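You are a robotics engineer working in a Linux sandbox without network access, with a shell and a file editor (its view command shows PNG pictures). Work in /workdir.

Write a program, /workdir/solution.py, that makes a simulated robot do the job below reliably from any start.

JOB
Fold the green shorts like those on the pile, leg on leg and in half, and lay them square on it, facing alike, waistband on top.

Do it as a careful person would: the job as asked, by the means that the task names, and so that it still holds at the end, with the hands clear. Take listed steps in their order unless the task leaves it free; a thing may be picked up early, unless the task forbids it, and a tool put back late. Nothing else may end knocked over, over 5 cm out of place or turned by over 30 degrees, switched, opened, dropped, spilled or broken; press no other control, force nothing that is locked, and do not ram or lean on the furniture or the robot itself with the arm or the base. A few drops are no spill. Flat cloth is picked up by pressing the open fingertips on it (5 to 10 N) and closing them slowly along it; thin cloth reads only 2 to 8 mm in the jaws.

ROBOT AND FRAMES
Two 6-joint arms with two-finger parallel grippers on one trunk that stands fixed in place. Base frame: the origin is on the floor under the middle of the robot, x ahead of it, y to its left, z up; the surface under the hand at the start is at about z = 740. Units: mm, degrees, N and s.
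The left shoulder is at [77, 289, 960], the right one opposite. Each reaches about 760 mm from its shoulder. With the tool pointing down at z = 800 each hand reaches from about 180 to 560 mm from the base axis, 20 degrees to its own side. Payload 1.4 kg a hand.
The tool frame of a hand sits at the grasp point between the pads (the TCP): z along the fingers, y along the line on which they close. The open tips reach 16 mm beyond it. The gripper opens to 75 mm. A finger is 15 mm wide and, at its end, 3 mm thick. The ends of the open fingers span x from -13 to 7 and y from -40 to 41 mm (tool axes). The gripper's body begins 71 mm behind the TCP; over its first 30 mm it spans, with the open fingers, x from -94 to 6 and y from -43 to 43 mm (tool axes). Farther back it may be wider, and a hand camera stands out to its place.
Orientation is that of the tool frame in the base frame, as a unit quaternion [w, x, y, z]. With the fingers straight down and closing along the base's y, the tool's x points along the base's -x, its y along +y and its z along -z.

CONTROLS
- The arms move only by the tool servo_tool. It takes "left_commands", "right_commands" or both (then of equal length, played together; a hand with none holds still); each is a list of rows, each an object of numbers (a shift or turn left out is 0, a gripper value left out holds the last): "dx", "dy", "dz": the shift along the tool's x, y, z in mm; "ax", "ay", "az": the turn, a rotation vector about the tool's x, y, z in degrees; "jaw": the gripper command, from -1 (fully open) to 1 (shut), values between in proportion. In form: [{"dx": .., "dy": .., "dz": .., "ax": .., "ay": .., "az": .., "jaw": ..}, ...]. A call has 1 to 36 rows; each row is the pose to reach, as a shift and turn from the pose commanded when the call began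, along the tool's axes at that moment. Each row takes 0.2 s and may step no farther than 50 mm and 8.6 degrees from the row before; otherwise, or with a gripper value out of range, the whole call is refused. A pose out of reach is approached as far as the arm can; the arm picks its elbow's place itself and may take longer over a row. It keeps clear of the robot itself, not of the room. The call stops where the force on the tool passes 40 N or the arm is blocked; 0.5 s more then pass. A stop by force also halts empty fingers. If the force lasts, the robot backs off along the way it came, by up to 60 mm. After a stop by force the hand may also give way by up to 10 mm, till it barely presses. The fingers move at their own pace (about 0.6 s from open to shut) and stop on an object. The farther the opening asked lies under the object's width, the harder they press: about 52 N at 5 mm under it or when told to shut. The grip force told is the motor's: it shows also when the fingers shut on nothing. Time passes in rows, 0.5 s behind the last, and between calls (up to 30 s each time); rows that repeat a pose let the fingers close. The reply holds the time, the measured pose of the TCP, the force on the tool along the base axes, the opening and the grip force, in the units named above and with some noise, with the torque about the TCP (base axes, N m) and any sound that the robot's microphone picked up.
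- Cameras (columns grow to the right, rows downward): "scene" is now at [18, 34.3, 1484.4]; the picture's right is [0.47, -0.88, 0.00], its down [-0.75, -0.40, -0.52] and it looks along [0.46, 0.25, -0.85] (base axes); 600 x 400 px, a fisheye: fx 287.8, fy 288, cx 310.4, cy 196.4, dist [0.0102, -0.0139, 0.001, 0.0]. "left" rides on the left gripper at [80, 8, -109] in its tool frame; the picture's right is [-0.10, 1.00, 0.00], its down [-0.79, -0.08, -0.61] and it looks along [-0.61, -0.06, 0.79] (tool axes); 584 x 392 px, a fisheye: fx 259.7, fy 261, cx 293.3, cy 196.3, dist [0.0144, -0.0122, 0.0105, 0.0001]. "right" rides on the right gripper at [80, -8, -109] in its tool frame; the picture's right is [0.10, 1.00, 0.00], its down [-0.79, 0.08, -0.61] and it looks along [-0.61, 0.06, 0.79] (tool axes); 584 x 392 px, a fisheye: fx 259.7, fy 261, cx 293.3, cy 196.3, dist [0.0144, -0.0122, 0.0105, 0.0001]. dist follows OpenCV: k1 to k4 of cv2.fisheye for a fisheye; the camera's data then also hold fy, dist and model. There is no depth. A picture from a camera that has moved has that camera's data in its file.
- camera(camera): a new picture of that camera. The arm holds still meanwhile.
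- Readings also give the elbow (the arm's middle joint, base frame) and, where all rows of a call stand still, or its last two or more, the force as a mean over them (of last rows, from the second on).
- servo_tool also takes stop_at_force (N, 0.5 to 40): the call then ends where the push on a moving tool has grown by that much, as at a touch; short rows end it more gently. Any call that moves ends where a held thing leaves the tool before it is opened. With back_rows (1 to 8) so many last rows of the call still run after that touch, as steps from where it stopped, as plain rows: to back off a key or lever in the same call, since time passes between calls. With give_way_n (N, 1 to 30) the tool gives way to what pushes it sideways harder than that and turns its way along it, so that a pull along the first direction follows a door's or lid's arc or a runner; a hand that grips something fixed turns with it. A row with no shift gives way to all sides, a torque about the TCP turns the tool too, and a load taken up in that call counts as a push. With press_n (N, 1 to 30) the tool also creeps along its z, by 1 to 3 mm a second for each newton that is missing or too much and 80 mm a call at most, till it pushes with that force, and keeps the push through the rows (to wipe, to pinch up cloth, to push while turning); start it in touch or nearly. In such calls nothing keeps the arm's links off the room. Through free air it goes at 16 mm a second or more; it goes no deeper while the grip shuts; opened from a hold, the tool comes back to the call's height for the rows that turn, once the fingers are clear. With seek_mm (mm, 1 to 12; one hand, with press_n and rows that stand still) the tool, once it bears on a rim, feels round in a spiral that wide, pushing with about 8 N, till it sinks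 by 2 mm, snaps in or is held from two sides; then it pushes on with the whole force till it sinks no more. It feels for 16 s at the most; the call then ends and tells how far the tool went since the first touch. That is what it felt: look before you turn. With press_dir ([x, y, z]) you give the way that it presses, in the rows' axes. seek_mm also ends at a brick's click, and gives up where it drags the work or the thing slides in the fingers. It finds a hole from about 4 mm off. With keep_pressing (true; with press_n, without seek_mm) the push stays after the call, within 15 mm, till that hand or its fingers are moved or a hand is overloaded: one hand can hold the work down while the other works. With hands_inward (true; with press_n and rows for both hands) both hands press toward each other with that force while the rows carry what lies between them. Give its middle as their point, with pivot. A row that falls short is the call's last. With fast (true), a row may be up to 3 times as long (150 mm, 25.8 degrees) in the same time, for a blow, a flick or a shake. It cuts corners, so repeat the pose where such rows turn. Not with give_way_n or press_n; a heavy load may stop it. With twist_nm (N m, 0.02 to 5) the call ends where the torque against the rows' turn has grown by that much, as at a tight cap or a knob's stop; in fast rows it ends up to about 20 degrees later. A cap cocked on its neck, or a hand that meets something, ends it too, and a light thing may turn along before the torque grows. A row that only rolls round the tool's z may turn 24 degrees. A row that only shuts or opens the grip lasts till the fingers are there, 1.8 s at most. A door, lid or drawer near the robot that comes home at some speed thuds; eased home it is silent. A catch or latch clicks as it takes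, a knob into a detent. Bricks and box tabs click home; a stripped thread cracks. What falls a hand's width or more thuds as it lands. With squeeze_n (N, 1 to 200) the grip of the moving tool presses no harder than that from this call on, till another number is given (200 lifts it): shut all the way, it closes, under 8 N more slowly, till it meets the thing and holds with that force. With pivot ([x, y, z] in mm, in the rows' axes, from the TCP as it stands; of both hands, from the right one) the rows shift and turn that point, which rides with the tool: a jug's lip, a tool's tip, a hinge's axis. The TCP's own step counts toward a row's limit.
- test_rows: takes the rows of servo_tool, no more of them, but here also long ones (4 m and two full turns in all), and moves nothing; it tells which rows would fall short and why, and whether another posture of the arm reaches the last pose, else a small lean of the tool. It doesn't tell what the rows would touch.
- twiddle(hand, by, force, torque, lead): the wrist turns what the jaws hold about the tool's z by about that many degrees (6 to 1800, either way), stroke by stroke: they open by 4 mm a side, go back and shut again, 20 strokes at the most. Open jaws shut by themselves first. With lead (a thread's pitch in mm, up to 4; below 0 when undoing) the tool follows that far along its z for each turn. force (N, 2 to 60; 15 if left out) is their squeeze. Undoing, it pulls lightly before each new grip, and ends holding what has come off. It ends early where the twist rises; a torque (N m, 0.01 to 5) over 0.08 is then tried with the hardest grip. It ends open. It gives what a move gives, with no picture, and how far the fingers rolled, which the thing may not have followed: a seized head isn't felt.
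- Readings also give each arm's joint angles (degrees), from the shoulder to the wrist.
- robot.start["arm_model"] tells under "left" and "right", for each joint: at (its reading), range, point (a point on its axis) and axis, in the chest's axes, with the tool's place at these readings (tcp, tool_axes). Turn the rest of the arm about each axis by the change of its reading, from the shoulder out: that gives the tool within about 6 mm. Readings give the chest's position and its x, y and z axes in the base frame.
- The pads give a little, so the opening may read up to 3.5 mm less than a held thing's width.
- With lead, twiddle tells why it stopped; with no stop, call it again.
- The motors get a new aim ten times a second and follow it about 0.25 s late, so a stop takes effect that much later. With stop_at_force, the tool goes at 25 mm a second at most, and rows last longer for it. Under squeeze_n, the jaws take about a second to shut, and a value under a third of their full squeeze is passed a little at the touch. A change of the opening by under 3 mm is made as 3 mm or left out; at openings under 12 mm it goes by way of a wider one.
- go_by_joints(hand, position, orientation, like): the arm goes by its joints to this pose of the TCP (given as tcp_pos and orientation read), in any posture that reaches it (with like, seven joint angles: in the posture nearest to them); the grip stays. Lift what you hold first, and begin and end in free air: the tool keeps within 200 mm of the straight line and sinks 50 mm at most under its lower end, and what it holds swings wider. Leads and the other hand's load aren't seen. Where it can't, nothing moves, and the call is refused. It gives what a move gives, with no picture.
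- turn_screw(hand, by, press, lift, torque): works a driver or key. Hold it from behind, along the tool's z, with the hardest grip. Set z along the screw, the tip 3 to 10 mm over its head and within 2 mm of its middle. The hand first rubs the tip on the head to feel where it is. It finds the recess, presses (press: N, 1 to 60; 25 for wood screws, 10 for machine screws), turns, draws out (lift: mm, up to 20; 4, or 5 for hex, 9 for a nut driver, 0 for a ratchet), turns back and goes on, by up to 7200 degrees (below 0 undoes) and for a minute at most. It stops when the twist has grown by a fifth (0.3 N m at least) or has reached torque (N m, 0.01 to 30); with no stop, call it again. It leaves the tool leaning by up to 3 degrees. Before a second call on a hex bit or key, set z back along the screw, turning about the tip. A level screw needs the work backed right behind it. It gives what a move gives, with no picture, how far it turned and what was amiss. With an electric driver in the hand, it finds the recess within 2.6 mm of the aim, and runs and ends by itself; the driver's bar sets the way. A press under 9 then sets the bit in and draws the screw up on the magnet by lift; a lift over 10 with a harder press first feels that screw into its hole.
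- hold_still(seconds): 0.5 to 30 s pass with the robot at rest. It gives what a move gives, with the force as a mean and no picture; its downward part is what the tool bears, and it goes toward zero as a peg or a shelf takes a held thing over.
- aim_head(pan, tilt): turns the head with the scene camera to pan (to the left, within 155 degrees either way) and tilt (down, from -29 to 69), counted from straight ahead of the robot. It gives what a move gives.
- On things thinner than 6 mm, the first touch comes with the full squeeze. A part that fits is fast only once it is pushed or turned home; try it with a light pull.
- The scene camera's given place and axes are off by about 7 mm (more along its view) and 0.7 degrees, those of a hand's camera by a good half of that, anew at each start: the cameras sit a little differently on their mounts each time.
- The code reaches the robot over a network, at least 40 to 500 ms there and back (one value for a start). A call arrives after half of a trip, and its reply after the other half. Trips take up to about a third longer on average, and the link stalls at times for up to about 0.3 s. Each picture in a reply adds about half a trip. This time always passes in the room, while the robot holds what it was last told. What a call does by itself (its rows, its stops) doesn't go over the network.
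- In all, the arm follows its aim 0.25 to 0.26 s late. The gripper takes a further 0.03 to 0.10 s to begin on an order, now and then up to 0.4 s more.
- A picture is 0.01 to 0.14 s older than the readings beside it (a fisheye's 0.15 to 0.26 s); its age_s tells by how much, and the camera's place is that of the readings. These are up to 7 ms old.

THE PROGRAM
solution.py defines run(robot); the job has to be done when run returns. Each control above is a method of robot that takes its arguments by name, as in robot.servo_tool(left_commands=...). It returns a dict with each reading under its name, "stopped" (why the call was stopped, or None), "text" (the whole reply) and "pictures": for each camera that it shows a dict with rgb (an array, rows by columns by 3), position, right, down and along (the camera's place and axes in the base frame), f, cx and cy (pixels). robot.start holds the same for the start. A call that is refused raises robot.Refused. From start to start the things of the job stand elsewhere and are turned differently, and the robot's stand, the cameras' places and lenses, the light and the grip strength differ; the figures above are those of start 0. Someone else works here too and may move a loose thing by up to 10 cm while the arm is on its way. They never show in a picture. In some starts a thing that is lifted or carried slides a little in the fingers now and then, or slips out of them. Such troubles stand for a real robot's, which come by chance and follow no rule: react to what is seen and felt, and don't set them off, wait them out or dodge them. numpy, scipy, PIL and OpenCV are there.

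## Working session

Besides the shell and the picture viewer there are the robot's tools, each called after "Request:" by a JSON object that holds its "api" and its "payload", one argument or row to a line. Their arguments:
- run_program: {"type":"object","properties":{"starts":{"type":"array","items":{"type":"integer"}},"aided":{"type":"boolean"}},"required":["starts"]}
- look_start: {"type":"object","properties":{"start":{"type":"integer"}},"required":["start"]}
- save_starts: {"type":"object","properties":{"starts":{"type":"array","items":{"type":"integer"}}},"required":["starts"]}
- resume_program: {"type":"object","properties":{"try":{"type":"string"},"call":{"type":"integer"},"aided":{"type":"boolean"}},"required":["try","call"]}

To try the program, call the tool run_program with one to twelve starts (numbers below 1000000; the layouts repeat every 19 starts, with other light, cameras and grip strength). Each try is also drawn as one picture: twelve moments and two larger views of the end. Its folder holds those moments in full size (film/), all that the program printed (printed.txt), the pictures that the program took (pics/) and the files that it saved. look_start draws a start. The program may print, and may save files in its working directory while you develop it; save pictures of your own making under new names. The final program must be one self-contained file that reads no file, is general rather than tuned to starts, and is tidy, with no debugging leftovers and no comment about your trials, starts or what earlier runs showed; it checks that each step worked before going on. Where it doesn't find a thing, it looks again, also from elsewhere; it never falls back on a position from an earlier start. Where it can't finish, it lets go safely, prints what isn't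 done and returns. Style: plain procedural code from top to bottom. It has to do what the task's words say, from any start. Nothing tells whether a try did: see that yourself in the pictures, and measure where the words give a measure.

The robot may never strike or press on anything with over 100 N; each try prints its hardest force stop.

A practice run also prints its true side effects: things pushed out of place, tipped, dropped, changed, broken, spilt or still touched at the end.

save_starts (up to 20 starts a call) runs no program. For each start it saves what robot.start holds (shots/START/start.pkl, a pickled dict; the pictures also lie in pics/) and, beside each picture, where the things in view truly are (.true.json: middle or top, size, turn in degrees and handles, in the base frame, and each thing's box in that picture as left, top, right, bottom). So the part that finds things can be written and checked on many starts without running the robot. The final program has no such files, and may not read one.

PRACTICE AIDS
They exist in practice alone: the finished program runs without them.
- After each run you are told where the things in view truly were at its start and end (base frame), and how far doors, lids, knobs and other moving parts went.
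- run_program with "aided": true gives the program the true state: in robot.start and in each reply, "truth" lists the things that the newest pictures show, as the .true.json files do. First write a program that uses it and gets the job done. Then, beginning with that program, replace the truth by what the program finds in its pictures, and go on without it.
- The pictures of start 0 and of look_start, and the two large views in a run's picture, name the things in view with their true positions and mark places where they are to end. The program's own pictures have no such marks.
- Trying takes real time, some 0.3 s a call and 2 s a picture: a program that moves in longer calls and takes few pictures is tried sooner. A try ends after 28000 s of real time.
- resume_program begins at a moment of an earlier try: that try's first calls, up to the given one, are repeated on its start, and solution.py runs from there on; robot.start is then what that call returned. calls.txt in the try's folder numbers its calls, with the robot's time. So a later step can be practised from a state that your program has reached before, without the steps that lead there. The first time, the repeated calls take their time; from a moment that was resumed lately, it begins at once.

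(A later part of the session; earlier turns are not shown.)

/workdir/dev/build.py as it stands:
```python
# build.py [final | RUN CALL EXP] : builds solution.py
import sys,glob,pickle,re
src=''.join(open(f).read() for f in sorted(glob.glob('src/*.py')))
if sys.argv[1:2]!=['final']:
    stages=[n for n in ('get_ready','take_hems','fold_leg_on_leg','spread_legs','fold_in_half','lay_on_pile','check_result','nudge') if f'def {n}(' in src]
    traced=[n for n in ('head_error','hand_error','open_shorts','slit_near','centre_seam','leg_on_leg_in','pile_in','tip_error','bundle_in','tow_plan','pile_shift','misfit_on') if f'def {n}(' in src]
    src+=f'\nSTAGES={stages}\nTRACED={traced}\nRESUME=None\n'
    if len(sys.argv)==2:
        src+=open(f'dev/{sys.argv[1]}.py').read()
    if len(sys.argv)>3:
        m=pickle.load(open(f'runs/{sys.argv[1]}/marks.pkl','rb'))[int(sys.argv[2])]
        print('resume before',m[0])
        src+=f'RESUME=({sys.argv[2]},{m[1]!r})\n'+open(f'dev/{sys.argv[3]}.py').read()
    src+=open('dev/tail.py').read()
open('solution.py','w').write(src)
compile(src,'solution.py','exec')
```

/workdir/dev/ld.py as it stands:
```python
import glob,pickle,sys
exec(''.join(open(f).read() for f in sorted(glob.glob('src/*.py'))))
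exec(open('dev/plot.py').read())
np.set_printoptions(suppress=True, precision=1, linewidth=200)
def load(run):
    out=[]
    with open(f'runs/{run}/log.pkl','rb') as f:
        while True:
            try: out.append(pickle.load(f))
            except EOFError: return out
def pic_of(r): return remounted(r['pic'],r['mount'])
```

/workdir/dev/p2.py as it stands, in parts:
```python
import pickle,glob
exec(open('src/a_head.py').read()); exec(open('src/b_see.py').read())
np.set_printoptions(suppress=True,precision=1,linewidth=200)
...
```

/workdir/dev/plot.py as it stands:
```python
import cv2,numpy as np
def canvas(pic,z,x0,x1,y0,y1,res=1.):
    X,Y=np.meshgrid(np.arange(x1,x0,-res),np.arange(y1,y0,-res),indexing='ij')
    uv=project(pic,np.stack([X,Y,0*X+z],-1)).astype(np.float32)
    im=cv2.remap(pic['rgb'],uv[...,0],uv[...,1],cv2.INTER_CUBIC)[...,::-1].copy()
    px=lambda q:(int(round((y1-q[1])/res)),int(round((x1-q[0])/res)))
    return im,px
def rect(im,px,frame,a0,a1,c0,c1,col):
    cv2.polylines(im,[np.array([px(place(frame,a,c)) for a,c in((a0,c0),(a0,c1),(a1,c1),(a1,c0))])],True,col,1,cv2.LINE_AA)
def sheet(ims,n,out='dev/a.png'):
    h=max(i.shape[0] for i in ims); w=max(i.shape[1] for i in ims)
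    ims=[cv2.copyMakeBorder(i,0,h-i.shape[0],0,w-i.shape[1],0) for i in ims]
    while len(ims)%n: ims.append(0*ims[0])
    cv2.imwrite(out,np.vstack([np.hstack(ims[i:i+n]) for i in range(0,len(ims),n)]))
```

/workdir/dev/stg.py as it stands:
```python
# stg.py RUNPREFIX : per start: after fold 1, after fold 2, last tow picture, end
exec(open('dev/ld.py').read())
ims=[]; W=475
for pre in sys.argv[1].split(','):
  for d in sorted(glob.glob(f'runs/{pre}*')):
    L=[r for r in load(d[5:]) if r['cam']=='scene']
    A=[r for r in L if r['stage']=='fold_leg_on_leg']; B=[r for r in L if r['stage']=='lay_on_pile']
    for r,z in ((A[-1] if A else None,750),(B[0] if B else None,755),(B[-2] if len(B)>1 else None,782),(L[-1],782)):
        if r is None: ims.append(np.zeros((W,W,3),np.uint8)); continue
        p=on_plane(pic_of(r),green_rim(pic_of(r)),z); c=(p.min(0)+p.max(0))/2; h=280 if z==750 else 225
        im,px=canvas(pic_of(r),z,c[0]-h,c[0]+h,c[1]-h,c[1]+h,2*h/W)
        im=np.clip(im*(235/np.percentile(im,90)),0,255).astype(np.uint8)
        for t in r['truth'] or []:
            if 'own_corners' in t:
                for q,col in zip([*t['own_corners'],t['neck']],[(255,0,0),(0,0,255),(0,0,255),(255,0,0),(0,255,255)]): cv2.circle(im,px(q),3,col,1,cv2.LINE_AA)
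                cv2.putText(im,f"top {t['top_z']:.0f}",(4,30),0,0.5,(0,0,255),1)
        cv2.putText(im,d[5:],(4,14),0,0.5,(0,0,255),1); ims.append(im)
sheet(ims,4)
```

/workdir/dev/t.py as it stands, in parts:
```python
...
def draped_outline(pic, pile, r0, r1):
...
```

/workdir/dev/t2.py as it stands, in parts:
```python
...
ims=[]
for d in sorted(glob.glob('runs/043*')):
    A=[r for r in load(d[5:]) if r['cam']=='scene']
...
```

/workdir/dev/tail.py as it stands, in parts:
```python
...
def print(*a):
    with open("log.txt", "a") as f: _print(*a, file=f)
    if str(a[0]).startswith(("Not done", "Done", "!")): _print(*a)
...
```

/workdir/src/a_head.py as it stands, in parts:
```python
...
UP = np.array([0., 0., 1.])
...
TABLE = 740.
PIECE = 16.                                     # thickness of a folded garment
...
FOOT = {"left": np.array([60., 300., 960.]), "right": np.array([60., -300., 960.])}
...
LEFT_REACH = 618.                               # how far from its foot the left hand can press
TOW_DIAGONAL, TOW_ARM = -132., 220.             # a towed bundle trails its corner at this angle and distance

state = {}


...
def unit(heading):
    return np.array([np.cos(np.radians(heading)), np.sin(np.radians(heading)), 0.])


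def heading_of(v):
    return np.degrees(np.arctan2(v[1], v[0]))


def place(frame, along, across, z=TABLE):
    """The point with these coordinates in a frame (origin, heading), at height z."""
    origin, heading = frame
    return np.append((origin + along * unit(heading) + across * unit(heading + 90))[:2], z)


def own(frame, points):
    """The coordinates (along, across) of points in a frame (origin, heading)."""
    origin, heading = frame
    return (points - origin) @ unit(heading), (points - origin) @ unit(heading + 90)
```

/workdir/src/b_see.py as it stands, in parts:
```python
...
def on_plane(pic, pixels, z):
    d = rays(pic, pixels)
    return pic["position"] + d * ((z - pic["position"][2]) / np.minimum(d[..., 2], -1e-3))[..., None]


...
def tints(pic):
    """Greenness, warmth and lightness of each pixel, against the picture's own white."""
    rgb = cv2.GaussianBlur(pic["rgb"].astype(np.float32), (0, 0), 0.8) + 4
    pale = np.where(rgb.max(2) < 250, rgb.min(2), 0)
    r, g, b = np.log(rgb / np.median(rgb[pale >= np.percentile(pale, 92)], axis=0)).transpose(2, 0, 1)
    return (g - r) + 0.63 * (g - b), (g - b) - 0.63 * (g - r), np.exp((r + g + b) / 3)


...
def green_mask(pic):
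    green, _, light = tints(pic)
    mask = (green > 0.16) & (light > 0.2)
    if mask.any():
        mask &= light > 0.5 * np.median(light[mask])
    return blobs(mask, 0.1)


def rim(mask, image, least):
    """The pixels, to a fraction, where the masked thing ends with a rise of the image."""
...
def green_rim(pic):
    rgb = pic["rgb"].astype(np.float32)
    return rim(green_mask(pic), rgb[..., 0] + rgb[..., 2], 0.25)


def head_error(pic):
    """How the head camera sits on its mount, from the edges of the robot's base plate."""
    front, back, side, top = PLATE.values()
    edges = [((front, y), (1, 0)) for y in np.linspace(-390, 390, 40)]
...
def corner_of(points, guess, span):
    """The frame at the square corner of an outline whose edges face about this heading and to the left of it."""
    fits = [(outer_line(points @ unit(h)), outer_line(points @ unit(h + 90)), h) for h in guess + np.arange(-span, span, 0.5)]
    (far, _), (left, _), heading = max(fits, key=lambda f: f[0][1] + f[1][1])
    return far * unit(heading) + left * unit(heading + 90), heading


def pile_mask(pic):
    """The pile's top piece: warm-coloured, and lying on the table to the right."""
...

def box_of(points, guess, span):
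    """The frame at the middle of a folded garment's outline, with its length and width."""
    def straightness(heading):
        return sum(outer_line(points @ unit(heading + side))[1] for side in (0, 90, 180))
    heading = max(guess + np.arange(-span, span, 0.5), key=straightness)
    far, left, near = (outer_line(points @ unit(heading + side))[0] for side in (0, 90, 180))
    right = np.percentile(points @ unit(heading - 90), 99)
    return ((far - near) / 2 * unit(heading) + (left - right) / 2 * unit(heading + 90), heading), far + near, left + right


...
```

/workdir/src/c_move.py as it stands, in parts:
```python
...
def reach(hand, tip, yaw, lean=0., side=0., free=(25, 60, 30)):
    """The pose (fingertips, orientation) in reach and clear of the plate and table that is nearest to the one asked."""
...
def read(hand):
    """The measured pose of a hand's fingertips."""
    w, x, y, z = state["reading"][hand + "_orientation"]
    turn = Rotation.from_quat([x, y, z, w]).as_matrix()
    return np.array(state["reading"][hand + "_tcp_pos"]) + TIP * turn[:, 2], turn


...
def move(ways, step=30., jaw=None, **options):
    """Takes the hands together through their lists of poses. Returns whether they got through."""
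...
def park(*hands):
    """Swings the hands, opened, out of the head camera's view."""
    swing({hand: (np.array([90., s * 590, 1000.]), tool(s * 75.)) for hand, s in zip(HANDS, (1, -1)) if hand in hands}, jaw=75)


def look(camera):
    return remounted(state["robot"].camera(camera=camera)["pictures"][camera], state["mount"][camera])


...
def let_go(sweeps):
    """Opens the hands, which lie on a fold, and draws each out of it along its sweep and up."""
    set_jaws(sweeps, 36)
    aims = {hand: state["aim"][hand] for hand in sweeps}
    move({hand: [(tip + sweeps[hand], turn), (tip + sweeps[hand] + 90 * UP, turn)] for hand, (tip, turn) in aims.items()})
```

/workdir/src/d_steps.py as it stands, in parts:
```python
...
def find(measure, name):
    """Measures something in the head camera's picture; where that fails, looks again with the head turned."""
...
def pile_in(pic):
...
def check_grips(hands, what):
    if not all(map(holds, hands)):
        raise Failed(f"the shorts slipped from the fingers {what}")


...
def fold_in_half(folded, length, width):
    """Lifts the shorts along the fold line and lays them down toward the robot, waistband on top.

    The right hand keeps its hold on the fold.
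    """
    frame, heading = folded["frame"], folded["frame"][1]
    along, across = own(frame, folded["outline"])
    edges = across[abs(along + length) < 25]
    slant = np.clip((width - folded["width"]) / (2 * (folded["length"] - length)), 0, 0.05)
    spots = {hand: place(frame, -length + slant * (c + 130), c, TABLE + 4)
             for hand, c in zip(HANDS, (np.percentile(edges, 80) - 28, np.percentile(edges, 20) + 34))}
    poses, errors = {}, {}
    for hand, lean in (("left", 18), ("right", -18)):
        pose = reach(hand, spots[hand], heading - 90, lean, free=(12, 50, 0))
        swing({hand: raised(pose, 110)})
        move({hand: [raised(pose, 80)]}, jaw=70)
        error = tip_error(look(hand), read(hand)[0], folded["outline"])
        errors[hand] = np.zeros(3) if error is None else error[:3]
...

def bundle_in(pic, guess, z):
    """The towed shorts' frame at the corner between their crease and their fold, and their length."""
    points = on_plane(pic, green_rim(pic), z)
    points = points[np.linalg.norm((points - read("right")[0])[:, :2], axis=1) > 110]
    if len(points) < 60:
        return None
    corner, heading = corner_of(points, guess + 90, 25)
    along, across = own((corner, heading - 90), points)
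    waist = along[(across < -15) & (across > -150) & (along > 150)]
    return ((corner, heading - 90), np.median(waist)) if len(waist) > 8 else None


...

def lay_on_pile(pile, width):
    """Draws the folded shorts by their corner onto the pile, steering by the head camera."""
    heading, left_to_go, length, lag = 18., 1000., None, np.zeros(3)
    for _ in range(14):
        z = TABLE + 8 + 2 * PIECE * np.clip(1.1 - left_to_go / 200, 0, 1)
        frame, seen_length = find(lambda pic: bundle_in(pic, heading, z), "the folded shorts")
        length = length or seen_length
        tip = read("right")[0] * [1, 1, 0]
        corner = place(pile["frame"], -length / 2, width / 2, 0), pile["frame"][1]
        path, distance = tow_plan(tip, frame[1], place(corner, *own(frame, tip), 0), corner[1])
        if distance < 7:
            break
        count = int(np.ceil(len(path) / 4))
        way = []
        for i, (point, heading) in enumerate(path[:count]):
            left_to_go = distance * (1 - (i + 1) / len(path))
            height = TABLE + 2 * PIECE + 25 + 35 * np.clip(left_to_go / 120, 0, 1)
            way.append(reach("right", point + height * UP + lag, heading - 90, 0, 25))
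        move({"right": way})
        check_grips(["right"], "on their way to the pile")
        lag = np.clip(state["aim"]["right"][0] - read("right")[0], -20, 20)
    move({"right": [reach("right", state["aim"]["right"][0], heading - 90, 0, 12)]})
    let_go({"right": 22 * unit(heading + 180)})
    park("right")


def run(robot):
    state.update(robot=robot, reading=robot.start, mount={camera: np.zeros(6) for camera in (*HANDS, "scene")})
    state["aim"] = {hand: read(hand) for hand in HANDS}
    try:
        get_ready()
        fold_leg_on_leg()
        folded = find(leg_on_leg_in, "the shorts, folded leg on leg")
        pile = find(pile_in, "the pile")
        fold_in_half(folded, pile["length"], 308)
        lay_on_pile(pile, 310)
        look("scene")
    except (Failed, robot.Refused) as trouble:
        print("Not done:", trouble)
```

```bash
cd /workdir && python3 - <<'E'
s=open('src/d_steps.py').read()
a=s.index('def bundle_in'); b=s.index('def run(')
s=s[:a]+'''def bundle_in(pic, pile, guess):
    """The folded shorts: their frame at the corner between waistband and crease, their outline and their length."""
    points = draped_outline(pic, pile)
    if len(points) < 80:
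        return None
    frame = corner_of(points, guess, 20)
    along, across = own(frame, points)
    fold = along[(across < -15) & (across > -130) & (along < -150)]
    return {"frame": frame, "outline": points, "length": -np.percentile(fold, 30)} if len(fold) > 8 else None


def tow_path(tip, heading, steering, distance):
    """Where the grip and the heading go when the bundle trails a grip that is pulled off its diagonal by these angles."""
    path, stride = [], distance / len(steering) / 3
    for angle in steering:
        for _ in range(3):
            tip = tip + stride * unit(heading + TOW_DIAGONAL + angle)
            heading = heading + np.degrees(stride * np.sin(np.radians(angle)) / TOW_ARM)
        path.append((tip, heading))
    return path


def tow_plan(tip, heading, goal, goal_heading):
    """The path that brings the grip to its goal with the bundle turned right, steering least at the end."""
    count = int(np.clip(np.linalg.norm(goal - tip) / 30, 1, 14))
    farthest = max(570, np.linalg.norm((goal - FOOT["right"])[:2]))

    def misfit(v):
        path = tow_path(tip, heading, v[:-1], v[-1])
        beyond = [max(0, np.linalg.norm((p - FOOT["right"])[:2]) - farthest) for p, _ in path]
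        middle = place(path[-1], 110, 120) - place((goal, goal_heading), 110, 120)
        weights = W0 + W1 * np.exp(-v[-1] * np.linspace(1, 0, count) / W2) * min(1, v[-1] / W3)
        return [*middle[:2], 3 * (path[-1][1] - goal_heading), *v[:-1] * weights, *np.diff(v[:-1]) * 0.04, *beyond, W4 * v[-1]]

    v = least_squares(misfit, [*np.zeros(count), np.linalg.norm(goal - tip) + 1], x_scale=[10] * count + [50],
                      bounds=([-60] * count + [0], [60] * count + [2000])).x
    return tow_path(tip, heading, v[:-1], v[-1]), v[-1]


'''+s[s.index('def lay_on_pile'):]
open('src/d_steps.py','w').write(s)
s=open('src/a_head.py').read()
s=s.replace('-132., 220.','-128., 200.')
open('src/a_head.py','w').write(s)
E
cat > dev/tw2.py <<'E'
exec(open('dev/ld.py').read())
piles=[(399,-588,12),(385,-619,8),(407,-653,-2),(368,-527,5),(426,-542,-13),(395,-586,-14),(448,-529,9),(405,-728,26),(424,-669,25),(364,-491,-22),(440,-484,-3),(440,-690,-25),(440,-480,-25)]
def sim(p,rng,draw=None):
    D=-128+rng.normal()*2.5; A=200+rng.normal()*15; bias=rng.normal()*1.2; kick=-6+rng.normal()*3
    pf=(np.array([p[0],p[1],0.]),p[2]); goal=place(pf,-120,-112,0); tip=np.array([321,-157,0.]); h=18.; togo=1000; n=0; smax=0
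    for n in range(16):
        path,dist=tow_plan(tip,h+rng.normal()*0.6+bias*(40<togo<280),goal,p[2])
        if dist<7: break
        count=int(np.ceil(len(path)/4))
        for i,(q,_) in enumerate(path[:count]):
            togo=dist*(1-(i+1)/len(path))
            if i==count-1: q=q+np.append(rng.normal(size=2)*2.5,0)
            dv=(q-tip)/6
            for _ in range(6):
                ds=np.linalg.norm(dv); h+=np.degrees(ds*np.sin(np.radians(heading_of(dv)-h-D))/A); tip=tip+dv
                if 200<togo<330: h+=kick*ds/130
            if draw is not None: draw.append((tip,h))
    c=place((tip,h),120,112,0); e=own(pf,c)
    return e[0],e[1],h-p[2],n
for W0,W1,W2,W3,W4 in eval(sys.argv[1]):
    rng=np.random.default_rng(0); tr=[[] for p in piles]
    R=np.array([[sim(p,rng,t if k==0 else None) for k in range(2)] for p,t in zip(piles,tr)])
    worst=np.maximum(abs(R[...,0]),abs(R[...,1]))+2.6*abs(R[...,2])
    print((W0,W1,W2,W3,W4),'rms',np.sqrt((R[:-2]**2).mean((0,1))),'worst per pile',worst.max(1).round())
im=np.full((4*400,4*400,3),255,np.uint8)
for i,(p,t) in enumerate(zip(piles,tr)):
    px=lambda p:(int(i%4*400+(100-p[1])/2.5),int(i//4*400+(950-p[0])/2.5))
    rect(im,px,(np.array([p[0],p[1],0.]),p[2]),-139,139,-158,158,(0,0,255)); cv2.circle(im,px((800,-650)),40,(0,0,180),2)
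    for k,(q,h) in enumerate(t):
        cv2.circle(im,px(q),2,(255,0,0),-1)
        if k%4==3 or k==len(t)-1: rect(im,px,(q,h),-19,259,-40,265,(0,150,0))
cv2.imwrite('dev/a.png',im)
E
time python3 dev/tw2.py "[(0.03,0.07,300,1,0),(0.03,0.3,120,200,0.01),(0.03,0.6,100,400,0.01),(0.02,0.3,120,400,0.0)]"
```

```text
(0.03, 0.07, 300, 1, 0) rms [4.8 3.1 1.  8.8] worst per pile [ 5. 11.  4.  6.  8.  5. 17. 11.  4. 10. 10. 42. 20.]
(0.03, 0.3, 120, 200, 0.01) rms [4.  3.  1.  9.1] worst per pile [ 5.  5.  7.  7. 12.  6. 13.  7. 11. 10.  9. 18. 16.]
(0.03, 0.6, 100, 400, 0.01) rms [3.7 3.7 1.3 9.1] worst per pile [ 5.  6.  7.  7. 12. 10. 12. 10.  5.  9. 10. 13.  9.]
(0.02, 0.3, 120, 400, 0.0) rms [3.2 3.3 1.2 9.1] worst per pile [ 5.  6.  8.  4. 11.  9. 11.  9.  5.  6.  8. 20.  7.]
real	0m54.540s
user	0m54.574s
sys	0m0.059s
```

```bash
cd /workdir && python3 dev/tw2.py "[(0.03,0.6,100,400,0.01)]" && python3 - <<'E'
s=open('src/d_steps.py').read()
s=s.replace("weights = W0 + W1 * np.exp(-v[-1] * np.linspace(1, 0, count) / W2) * min(1, v[-1] / W3)","weights = 0.03 + 0.6 * np.exp(-v[-1] * np.linspace(1, 0, count) / 100) * min(1, v[-1] / 400)").replace("W4 * v[-1]","0.01 * v[-1]")
a=s.index('def lay_on_pile'); b=s.index('def run(')
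s=s[:a]+'''def lay_on_pile(pile):
    """Draws the folded shorts by their corner onto the pile, steering by the head camera."""
    heading, left_to_go, length, lag = 18., 1000., None, np.zeros(3)
    for _ in range(16):
        bundle = find(lambda pic: bundle_in(pic, followed(pile, pic), heading), "the folded shorts")
        length = length or bundle["length"]
        tip, frame = read("right")[0] * [1, 1, 0], bundle["frame"]
        if 50 < left_to_go < 280:
            frame = frame[0], frame[1] - DRAPE_TURN
        corner = place(pile["frame"], length / 2 - 2, pile["width"] / 2, 0), pile["frame"][1]
        path, distance = tow_plan(tip, frame[1], place(corner, *own(frame, tip), 0), corner[1])
        if distance < 6:
            break
        way = []
        for i, (point, heading) in enumerate(path[:int(np.ceil(len(path) / 4))]):
            left_to_go = distance * (1 - (i + 1) / len(path))
            height = TABLE + 2 * PIECE + 25 + 35 * np.clip((left_to_go - 30) / 110, 0, 1)
            way.append(reach("right", point + height * UP + lag, heading - 90, 0, 25))
        move({"right": way})
        check_grips(["right"], "on their way to the pile")
        lag = np.clip(state["aim"]["right"][0] - read("right")[0], -20, 20)
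    move({"right": [reach("right", state["aim"]["right"][0], heading - 90, 0, 12)]})
    let_go({"right": 22 * unit(heading + 180)})
    park("right")


'''+s[b:]
s=s.replace('''    rgb = pic["rgb"].astype(np.float32)
    points = on_plane(pic, rim(pile_mask(pic), rgb[..., 2] - rgb[..., 0], 0.25), TABLE + PIECE + 2)
    if len(points) < 100:
        return None
    frame, length, width = box_of(points, 0, 45)
    return {"frame": frame, "length": length, "width": width} if 200 < length < 350 and 230 < width < 400 else None
''','''    points = pile_outline(pic)
    if len(points) < 100:
        return None
    frame, length, width = box_of(points, 0, 45)
    if not (200 < length < 350 and 230 < width < 400):
        return None
    return {"frame": frame, "length": length, "width": width, "outline": np.stack(own(frame, points), 1)}


def followed(pile, pic):
    """Sets the pile's frame anew where the part of it that is in view shows that it has been moved."""
    points = pile_outline(pic)[::3]
    along, across = own(pile["frame"], points)
    if ((abs(along) > pile["length"] / 2 + 12) | (abs(across) > pile["width"] / 2 + 15)).sum() > 6:
        edge, (origin, heading) = cKDTree(pile["outline"]), pile["frame"]

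        def misfit(v):
            return np.minimum(edge.query(np.stack(own((origin + [v[0], v[1], 0], heading + v[2]), points), 1))[0], 15)

        shifts = np.arange(-110., 111, 10)
        best = min(([x, y, turn] for x in shifts for y in shifts for turn in range(-20, 21, 5)), key=lambda v: misfit(v).sum())
        best = least_squares(misfit, best, loss="cauchy", f_scale=3, x_scale=[3, 3, 1]).x
        if misfit(best).mean() < 0.8 * misfit(np.zeros(3)).mean():
            pile["frame"] = origin + [best[0], best[1], 0], heading + best[2]
    return pile
''')
s=s.replace('''    slant = np.clip((width - folded["width"]) / (2 * (folded["length"] - length)), 0, 0.05)
''','''    slant = LEG_SPRING + np.clip((width - folded["width"]) / (2 * (folded["length"] - length)), -0.04, 0.06)
''')
s=s.replace('''fold_in_half(folded, pile["length"], 308)
        lay_on_pile(pile, 310)''','''fold_in_half(folded, pile["length"] - 7, pile["width"])
        lay_on_pile(pile)''')
open('src/d_steps.py','w').write(s)
s=open('src/b_see.py').read()
s=s.replace('''def box_of(''','''def pile_outline(pic):
    rgb = pic["rgb"].astype(np.float32)
    return on_plane(pic, rim(pile_mask(pic), rgb[..., 2] - rgb[..., 0], 0.25), TABLE + PIECE + 2)


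def draped_outline(pic, pile):
    """The outline of the folded shorts, which lie on the table, on the pile or across its edge."""
    pixels = rim(green_mask(pic), -tints(pic)[0], 0.2)
    points = on_plane(pic, pixels, TABLE + 10)
    for share in np.linspace(0, 1, 17):
        higher = on_plane(pic, pixels, TABLE + 10 + 2 * PIECE * share)
        along, across = own(pile["frame"], higher)
        beside = np.hypot((abs(along) - pile["length"] / 2).clip(0), (abs(across) - pile["width"] / 2).clip(0))
        points[beside <= 60 * (1 - share)] = higher[beside <= 60 * (1 - share)]
    return points


def box_of(''')
open('src/b_see.py','w').write(s)
s=open('src/a_head.py').read()
s=s.replace('''
state = {}''','''DRAPE_TURN = 2.                                 # across the pile's edge it seems turned by this much
LEG_SPRING = 0.095                              # slant of the fold that lets the drawn-in legs hang as they were cut

state = {}''')
open('src/a_head.py','w').write(s)
E
cat > dev/x3.py <<'E'
def resumed(*a):
    folded = find(leg_on_leg_in, "the shorts, folded leg on leg")
    pile = find(pile_in, "the pile")
    fold_in_half(folded, pile["length"] - 7, pile["width"])
    lay_on_pile(pile)
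    look("scene")
E
cat > dev/t.py <<'E'
exec(open('dev/ld.py').read())
import time
for d in sorted(glob.glob('runs/043*')):
    A=[r for r in load(d[5:]) if r['cam']=='scene']
    L=[r for r in A if r['stage']=='lay_on_pile']
    p0=pile_in(pic_of(A[A.index(L[0])-1])); print(d)
    for sh in ([0,0,0],[60,-40,8]):
      out=[]
      for r in L[:8]:
        p=dict(p0,frame=(p0['frame'][0]+[sh[0],sh[1],0],p0['frame'][1]+sh[2])); t=time.time(); followed(p,pic_of(r))
        out.append(f"{(p['frame'][0]-p0['frame'][0])[:2].round()}{p['frame'][1]-p0['frame'][1]:.0f} {time.time()-t:.1f}s")
      print('  ',' '.join(out))
E
cp dev/a.png dev/b.png; python3 dev/t.py; python3 dev/build.py 043_start1 54 x3
```

```text
(0.03, 0.6, 100, 400, 0.01) rms [3.7 3.7 1.3 9.1] worst per pile [ 5.  6.  7.  7. 12. 10. 12. 10.  5.  9. 10. 13.  9.]
runs/043_start1
   [0. 0.]0 0.1s [0. 0.]0 0.1s [0. 0.]0 0.1s [0. 0.]0 0.1s [0. 0.]0 0.1s [0. 0.]0 0.1s [0. 0.]0 0.1s [0. 0.]0 0.1s
   [22.  3.]-1 0.3s [-0. -0.]0 0.3s [-1. -0.]-1 0.4s [ 2. -1.]-2 0.3s [-2. -2.]-1 0.3s [-1. -1.]-2 0.3s [-0. -0.]-0 0.3s [-0. -0.]-0 0.3s
runs/043_start13
   [0. 0.]0 0.1s [0. 0.]0 0.1s [0. 0.]0 0.1s [0. 0.]0 0.1s [0. 0.]0 0.1s [0. 0.]0 0.1s [0. 0.]0 0.1s [0. 0.]0 0.1s
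   [23. 53.]-0 0.3s [-0. -0.]-0 0.4s [-3. -1.]-2 0.4s [-0. -0.]-0 0.4s [0. 0.]0 0.3s [0. 0.]-0 0.3s [0. 0.]0 0.3s [-0.  0.]-0 0.3s
runs/043_start2
   [0. 0.]0 0.1s [0. 0.]0 0.1s [0. 0.]0 0.1s [0. 0.]0 0.1s [0. 0.]0 0.1s [0. 0.]0 0.1s [0. 0.]0 0.1s [0. 0.]0 0.1s
   [ 2. -2.]-2 0.2s [-0.  0.]-1 0.3s [ 0. -0.]0 0.3s [-0. -2.]-1 0.3s [ 0. -0.]-0 0.3s [-1. -1.]-1 0.3s [0. 0.]0 0.3s [-0. -0.]-0 0.3s
runs/043_start8
   [0. 0.]0 0.1s [0. 0.]0 0.1s [0. 0.]0 0.1s [0. 0.]0 0.1s [0. 0.]0 0.1s [0. 0.]0 0.1s [0. 0.]0 0.1s [0. 0.]0 0.3s
   [ 0. -0.]-0 0.3s [-0. -0.]-0 0.3s [ 0. -0.]-0 0.4s [-0. -0.]-0 0.3s [0. 0.]-0 0.3s [-1. -0.]-1 0.3s [-0.  0.]0 0.3s [-1.  1.]0 0.3s
resume before fold_in_half
```

View /workdir/dev/b.png

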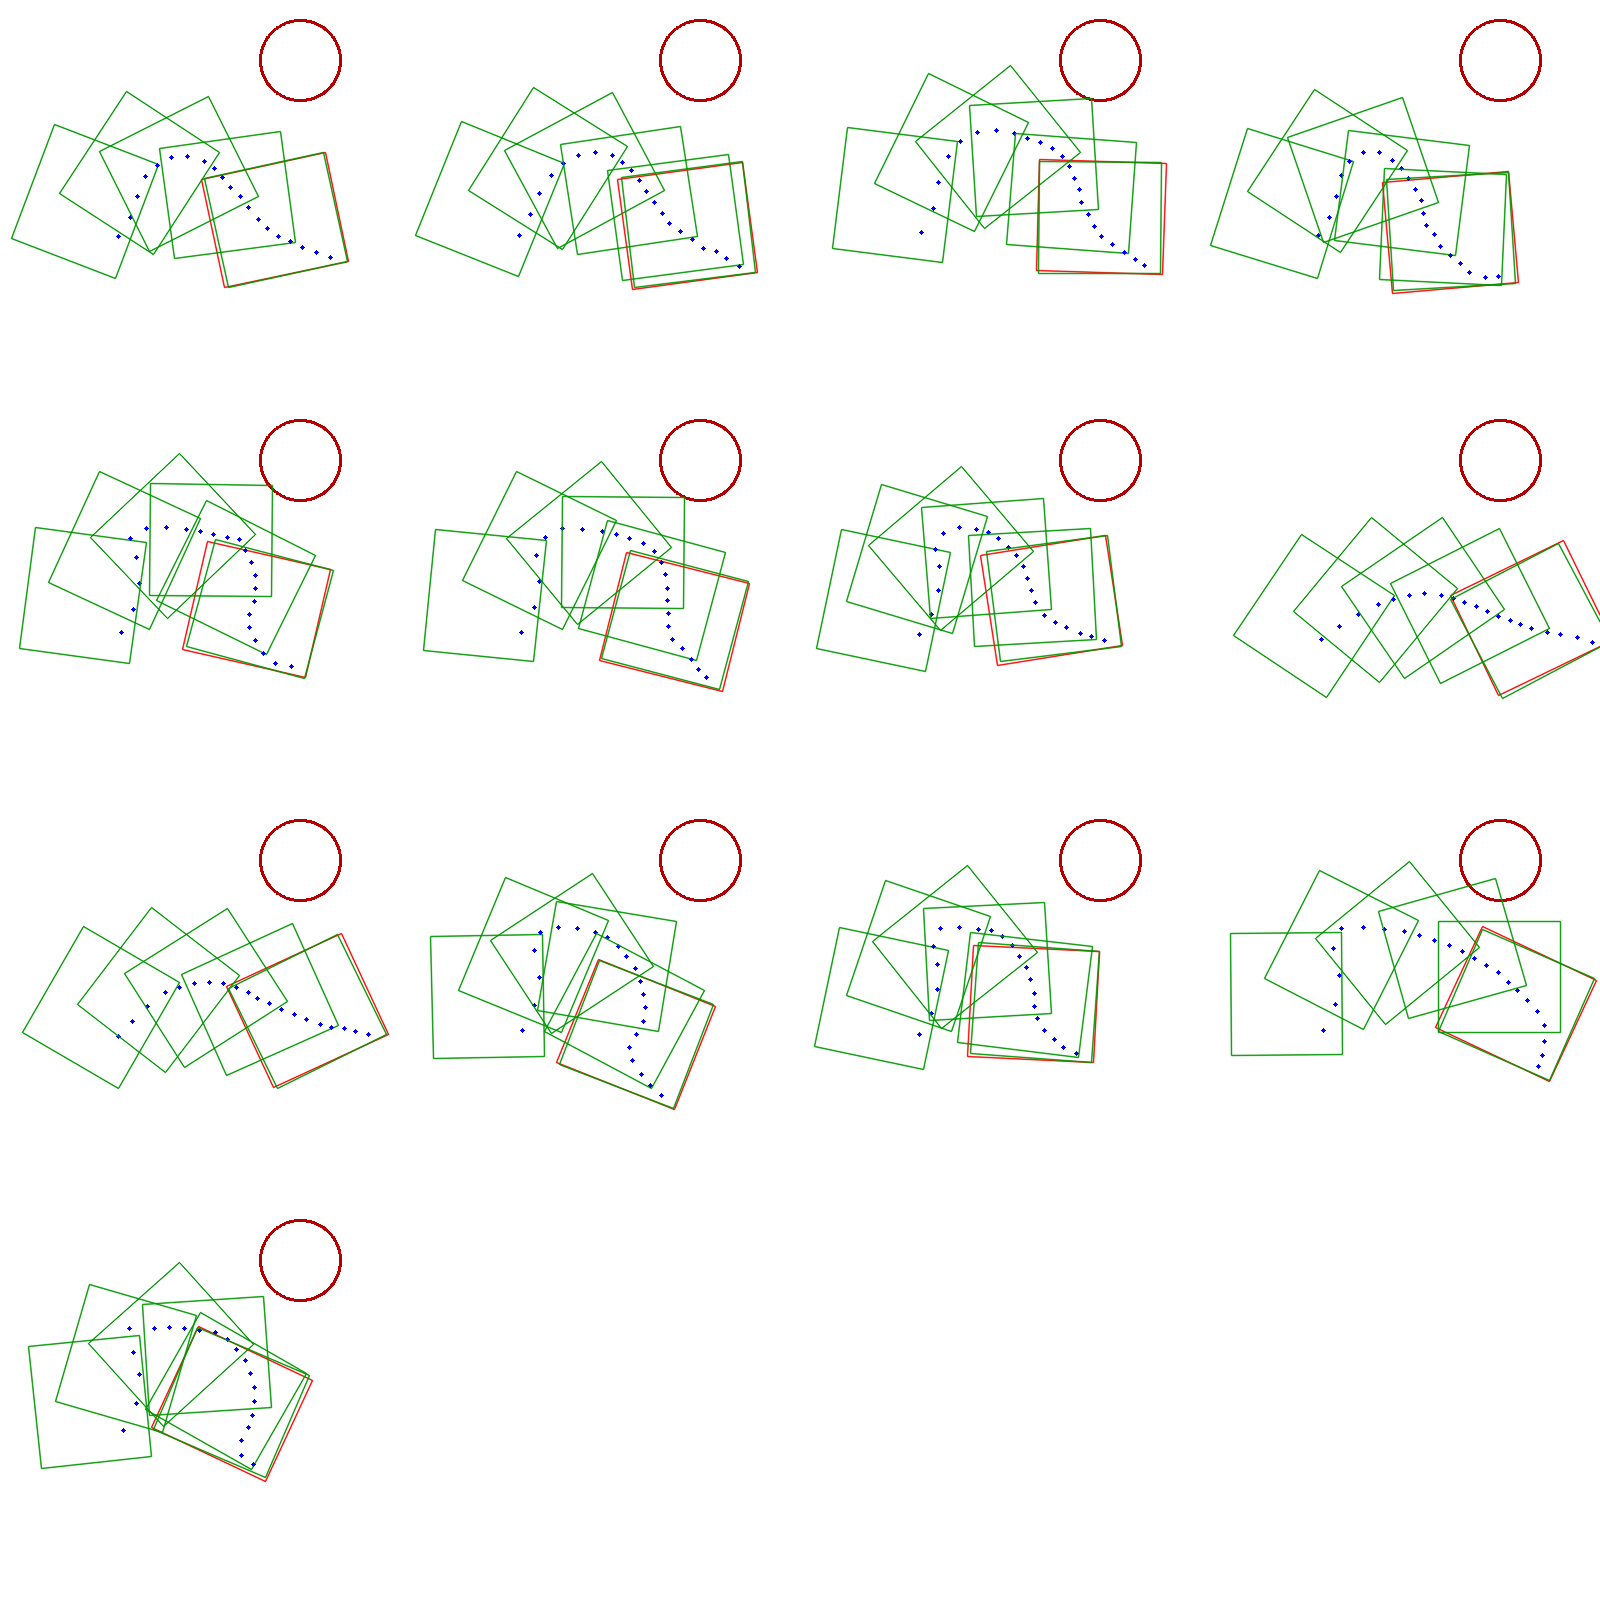

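Request:
{"api": "resume_program", "payload": {
  "try": "043_start1",
  "call": 54,
  "aided": true
}}

```text
start 1: the program ran to its end; ended at 163 s after 49 calls; force stops 0; side effects: none; picture: runs/045_start1/film.png
truly, at the start (base frame, mm): green shorts middle [528.0, -65.0, 743.0], its own corners (two of the hem, then the upper outer ends) [[272.0, 237.0, 746.0], [309.0, -396.0, 747.0], [781.0, -249.0, 747.0], [757.0, 143.0, 751.0]], the middle of its top edge [770.0, -51.0, 742.0], 100% lying open; folded beige shorts middle [385.0, -619.0, 764.0], turned -82.0 degrees; folded blue shorts middle [379.0, -616.0, 748.0], turned -84.0 degrees
truly, at the end (base frame, mm): green shorts middle [364.0, -605.0, 781.0], its own corners (two of the hem, then the upper outer ends) [[455.0, -740.0, 784.0], [449.0, -747.0, 773.0], [530.0, -657.0, 791.0], [530.0, -636.0, 776.0]], the middle of its top edge [506.0, -464.0, 792.0], 31% lying open; folded beige shorts middle [385.0, -619.0, 764.0], turned -82.0 degrees; folded blue shorts middle [379.0, -616.0, 748.0], turned -84.0 degrees
truly, parts that move: radio tuning knob turns from 0 (shut) to 270 (open) degrees: 0 at the start, 0 to 0 on the way, 0 at the end; radio volume knob turns from 0 (shut) to 270 (open) degrees: 0 at the start, 0 to 0 on the way, 0 at the end
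```

```bash
cd /workdir && sed -i "s/A=\[r for r in L if r\['stage'\]=='fold_leg_on_leg'\]; B=\[r for r in L if r\['stage'\]=='lay_on_pile'\]/B=[r for r in L if r['stage']=='lay_on_pile']; A=L[:L.index(B[0])] if B else L/" dev/stg.py && python3 dev/fin.py 045 2 && cp dev/a.png dev/b.png && python3 dev/sk.py 045 && python3 dev/stg.py 045 && python3 -c "
import cv2,numpy as np
a=cv2.imread('dev/a.png');b=cv2.imread('dev/b.png');w=max(a.shape[1],b.shape[1])
cv2.imwrite('dev/a.png',np.vstack([cv2.copyMakeBorder(i,0,0,0,w-i.shape[1],0) for i in (a,b)]))"; grep -v "^ *[0-9]* look\|TRUTH" runs/045_start1/log.txt | cut -c1-200 | sed -n '/lay_on/,$p'
```

```text
runs/045_start1 centre [-18.8  16.8] corners [[52.0, -130.0], [46.0, -136.0], [138.0, -58.0], [141.0, -37.0], [141.0, 137.0]] top 804.0
045_start1 W1 288 hems [[-475.0, -274.0], [-477.0, -289.0]] L [-254.  -23.] R [-277. -240.] slant 0.109 -> L [-247.  -24.] R [-271. -235.] slant 0.114 10.6 7.2 | h 17.0 hems [[-94.0, -281.0], [-112.0, -292.0]] L 275 left 4
===== lay_on_pile after call 75
      bundle_in {'frame': [[488.4, 135.8, 0.0], 17.0], 'length': 272.4}
      plan from [[322.8, -156.8, 0.0], 17.0, [288.7, -709.2, 0.0], 8.5] dist 795 end [[288.9, -709.6, 0.0], 8.7]
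  77 servo t=138.3 [30s] R [ 514 -264  833] [-20   0  24] F=[-5  2 -2] M=0.01 w=6.8 g=42  
      bundle_in {'frame': [[381.3, 30.3, 0.0], 70.8], 'length': 275.9}
      plan from [[514.2, -263.6, 0.0], 70.8, [297.1, -698.5, 0.0], 8.5] dist 589 end [[297.3, -699.0, 0.0], 8.7]
  79 servo t=141.3 [21s] R [ 576 -392  826] [-26   9  25] F=[-1  0  0] M=0.02 w=6.8 g=41  
      bundle_in {'frame': [[479.8, -75.1, 0.0], 63.4], 'length': 278.3}
      plan from [[576.4, -392.3, 0.0], 63.4, [291.7, -705.8, 0.0], 8.5] dist 432 end [[291.9, -706.4, 0.0], 8.7]
  81 servo t=144.2 [20s] R [ 490 -476  827] [-55  -1  25] F=[ 4 -3 -2] M=-0.02 w=6.7 g=41  
      bundle_in {'frame': [[550.3, -147.4, 0.0], 35.8], 'length': 273.7}
      plan from [[490.1, -476.5, 0.0], 35.8, [291.4, -709.3, 0.0], 8.5] dist 310 end [[291.7, -709.7, 0.0], 8.7]
  83 servo t=146.5 [18s] R [ 420 -533  834] [-70  -1  25] F=[ 3  0 -2] M=-0.03 w=6.7 g=41  
      bundle_in {'frame': [[555.7, -225.0, 0.0], 22.3], 'length': 271.2}
      plan from [[420.0, -532.9, 0.0], 20.3, [299.7, -717.8, 0.0], 8.5] dist 223 end [[299.8, -718.3, 0.0], 9.1]
  85 servo t=148.4 [14s] R [ 396 -592  840] [-70   0  25] F=[-2  6 -1] M=-0.05 w=6.7 g=41  
      bundle_in {'frame': [[531.3, -281.7, 0.0], 22.8], 'length': 267.0}
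      plan from [[396.5, -592.0, 0.0], 20.8, [298.0, -718.8, 0.0], 8.5] dist 161 end [[297.9, -719.2, 0.0], 9.1]
  87 servo t=150.2 [15s] R [ 359 -643  818] [-73  -1  25] F=[-1  5 -2] M=-0.03 w=6.7 g=41  
      bundle_in {'frame': [[521.2, -339.5, 0.0], 17.7], 'length': 267.8}
      plan from [[359.4, -643.2, 0.0], 15.7, [297.3, -725.5, 0.0], 8.5] dist 104 end [[296.4, -725.4, 0.0], 9.1]
  89 servo t=151.7 [12s] R [ 346 -671  810] [-74  -1  25] F=[-1  6 -1] M=-0.04 w=6.7 g=40  
      bundle_in {'frame': [[508.0, -370.6, 0.0], 16.2], 'length': 259.3}
      plan from [[345.9, -671.0, 0.0], 14.2, [304.8, -727.3, 0.0], 8.5] dist 73 end [[301.9, -726.4, 0.0], 9.4]
  91 servo t=153.1 [13s] R [ 333 -701  802] [-75  -2  26] F=[0 4 0] M=-0.05 w=6.7 g=41  
      bundle_in {'frame': [[507.3, -397.9, 0.0], 14.3], 'length': 264.8}
      plan from [[332.8, -700.9, 0.0], 14.3, [291.3, -728.0, 0.0], 8.5] dist 48 end [[294.7, -729.5, 0.0], 8.1]
  93 servo t=154.6 [14s] R [ 297 -730  801] [-81  -1  26] F=[0 6 0] M=-0.05 w=6.8 g=41  
      bundle_in {'frame': [[512.0, -434.1, 0.0], 9.1], 'length': 279.4}
      plan from [[296.8, -730.4, 0.0], 9.1, [277.6, -738.6, 0.0], 8.5] dist 17 end [[284.6, -742.3, 0.0], 7.7]
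  95 servo t=156.0 [10s] R [ 289 -739  797] [-81   0  27] F=[1 5 2] M=-0.07 w=6.8 g=41  
      bundle_in {'frame': [[505.4, -443.1, 0.0], 8.7], 'length': 277.5}
      plan from [[288.7, -738.6, 0.0], 8.7, [278.0, -739.1, 0.0], 8.5] dist 6 end [[283.8, -742.3, 0.0], 8.0]
  97 servo t=157.2 [9s] R [ 286 -740  797] [-81   0  28] F=[1 7 1] M=-0.11 w=6.8 g=41  
      bundle_in {'frame': [[504.7, -446.7, 0.0], 8.0], 'length': 276.9}
      plan from [[286.2, -740.5, 0.0], 8.0, [279.7, -740.0, 0.0], 8.5] dist 3 end [[284.7, -742.8, 0.0], 8.0]
  99 servo t=158.6 [12s] R [ 284 -744  795] [-81   3  17] F=[0 5 4] M=-0.21 w=6.9 g=41  
 100 servo t=159.7 [8s] R [ 274 -753  794] [-81   4  13] F=[ 0 -2  1] M=0.02 w=35.9 g=0  
 101 servo t=161.2 [10s] R [ 252 -760  876] [-82   5  13] F=[ 0  2 -1] M=-0.04 w=35.9 g=0  TEXT right hand out of reach, approached as far as the arm can: row 4 (row 4: joint 4 at its end (1 is at the
 102 servo t=163.1 [2s] R [  90 -592  996] [-75   0   0] F=[ 0 -2  1] M=-0.05 w=74.9 g=0  
```

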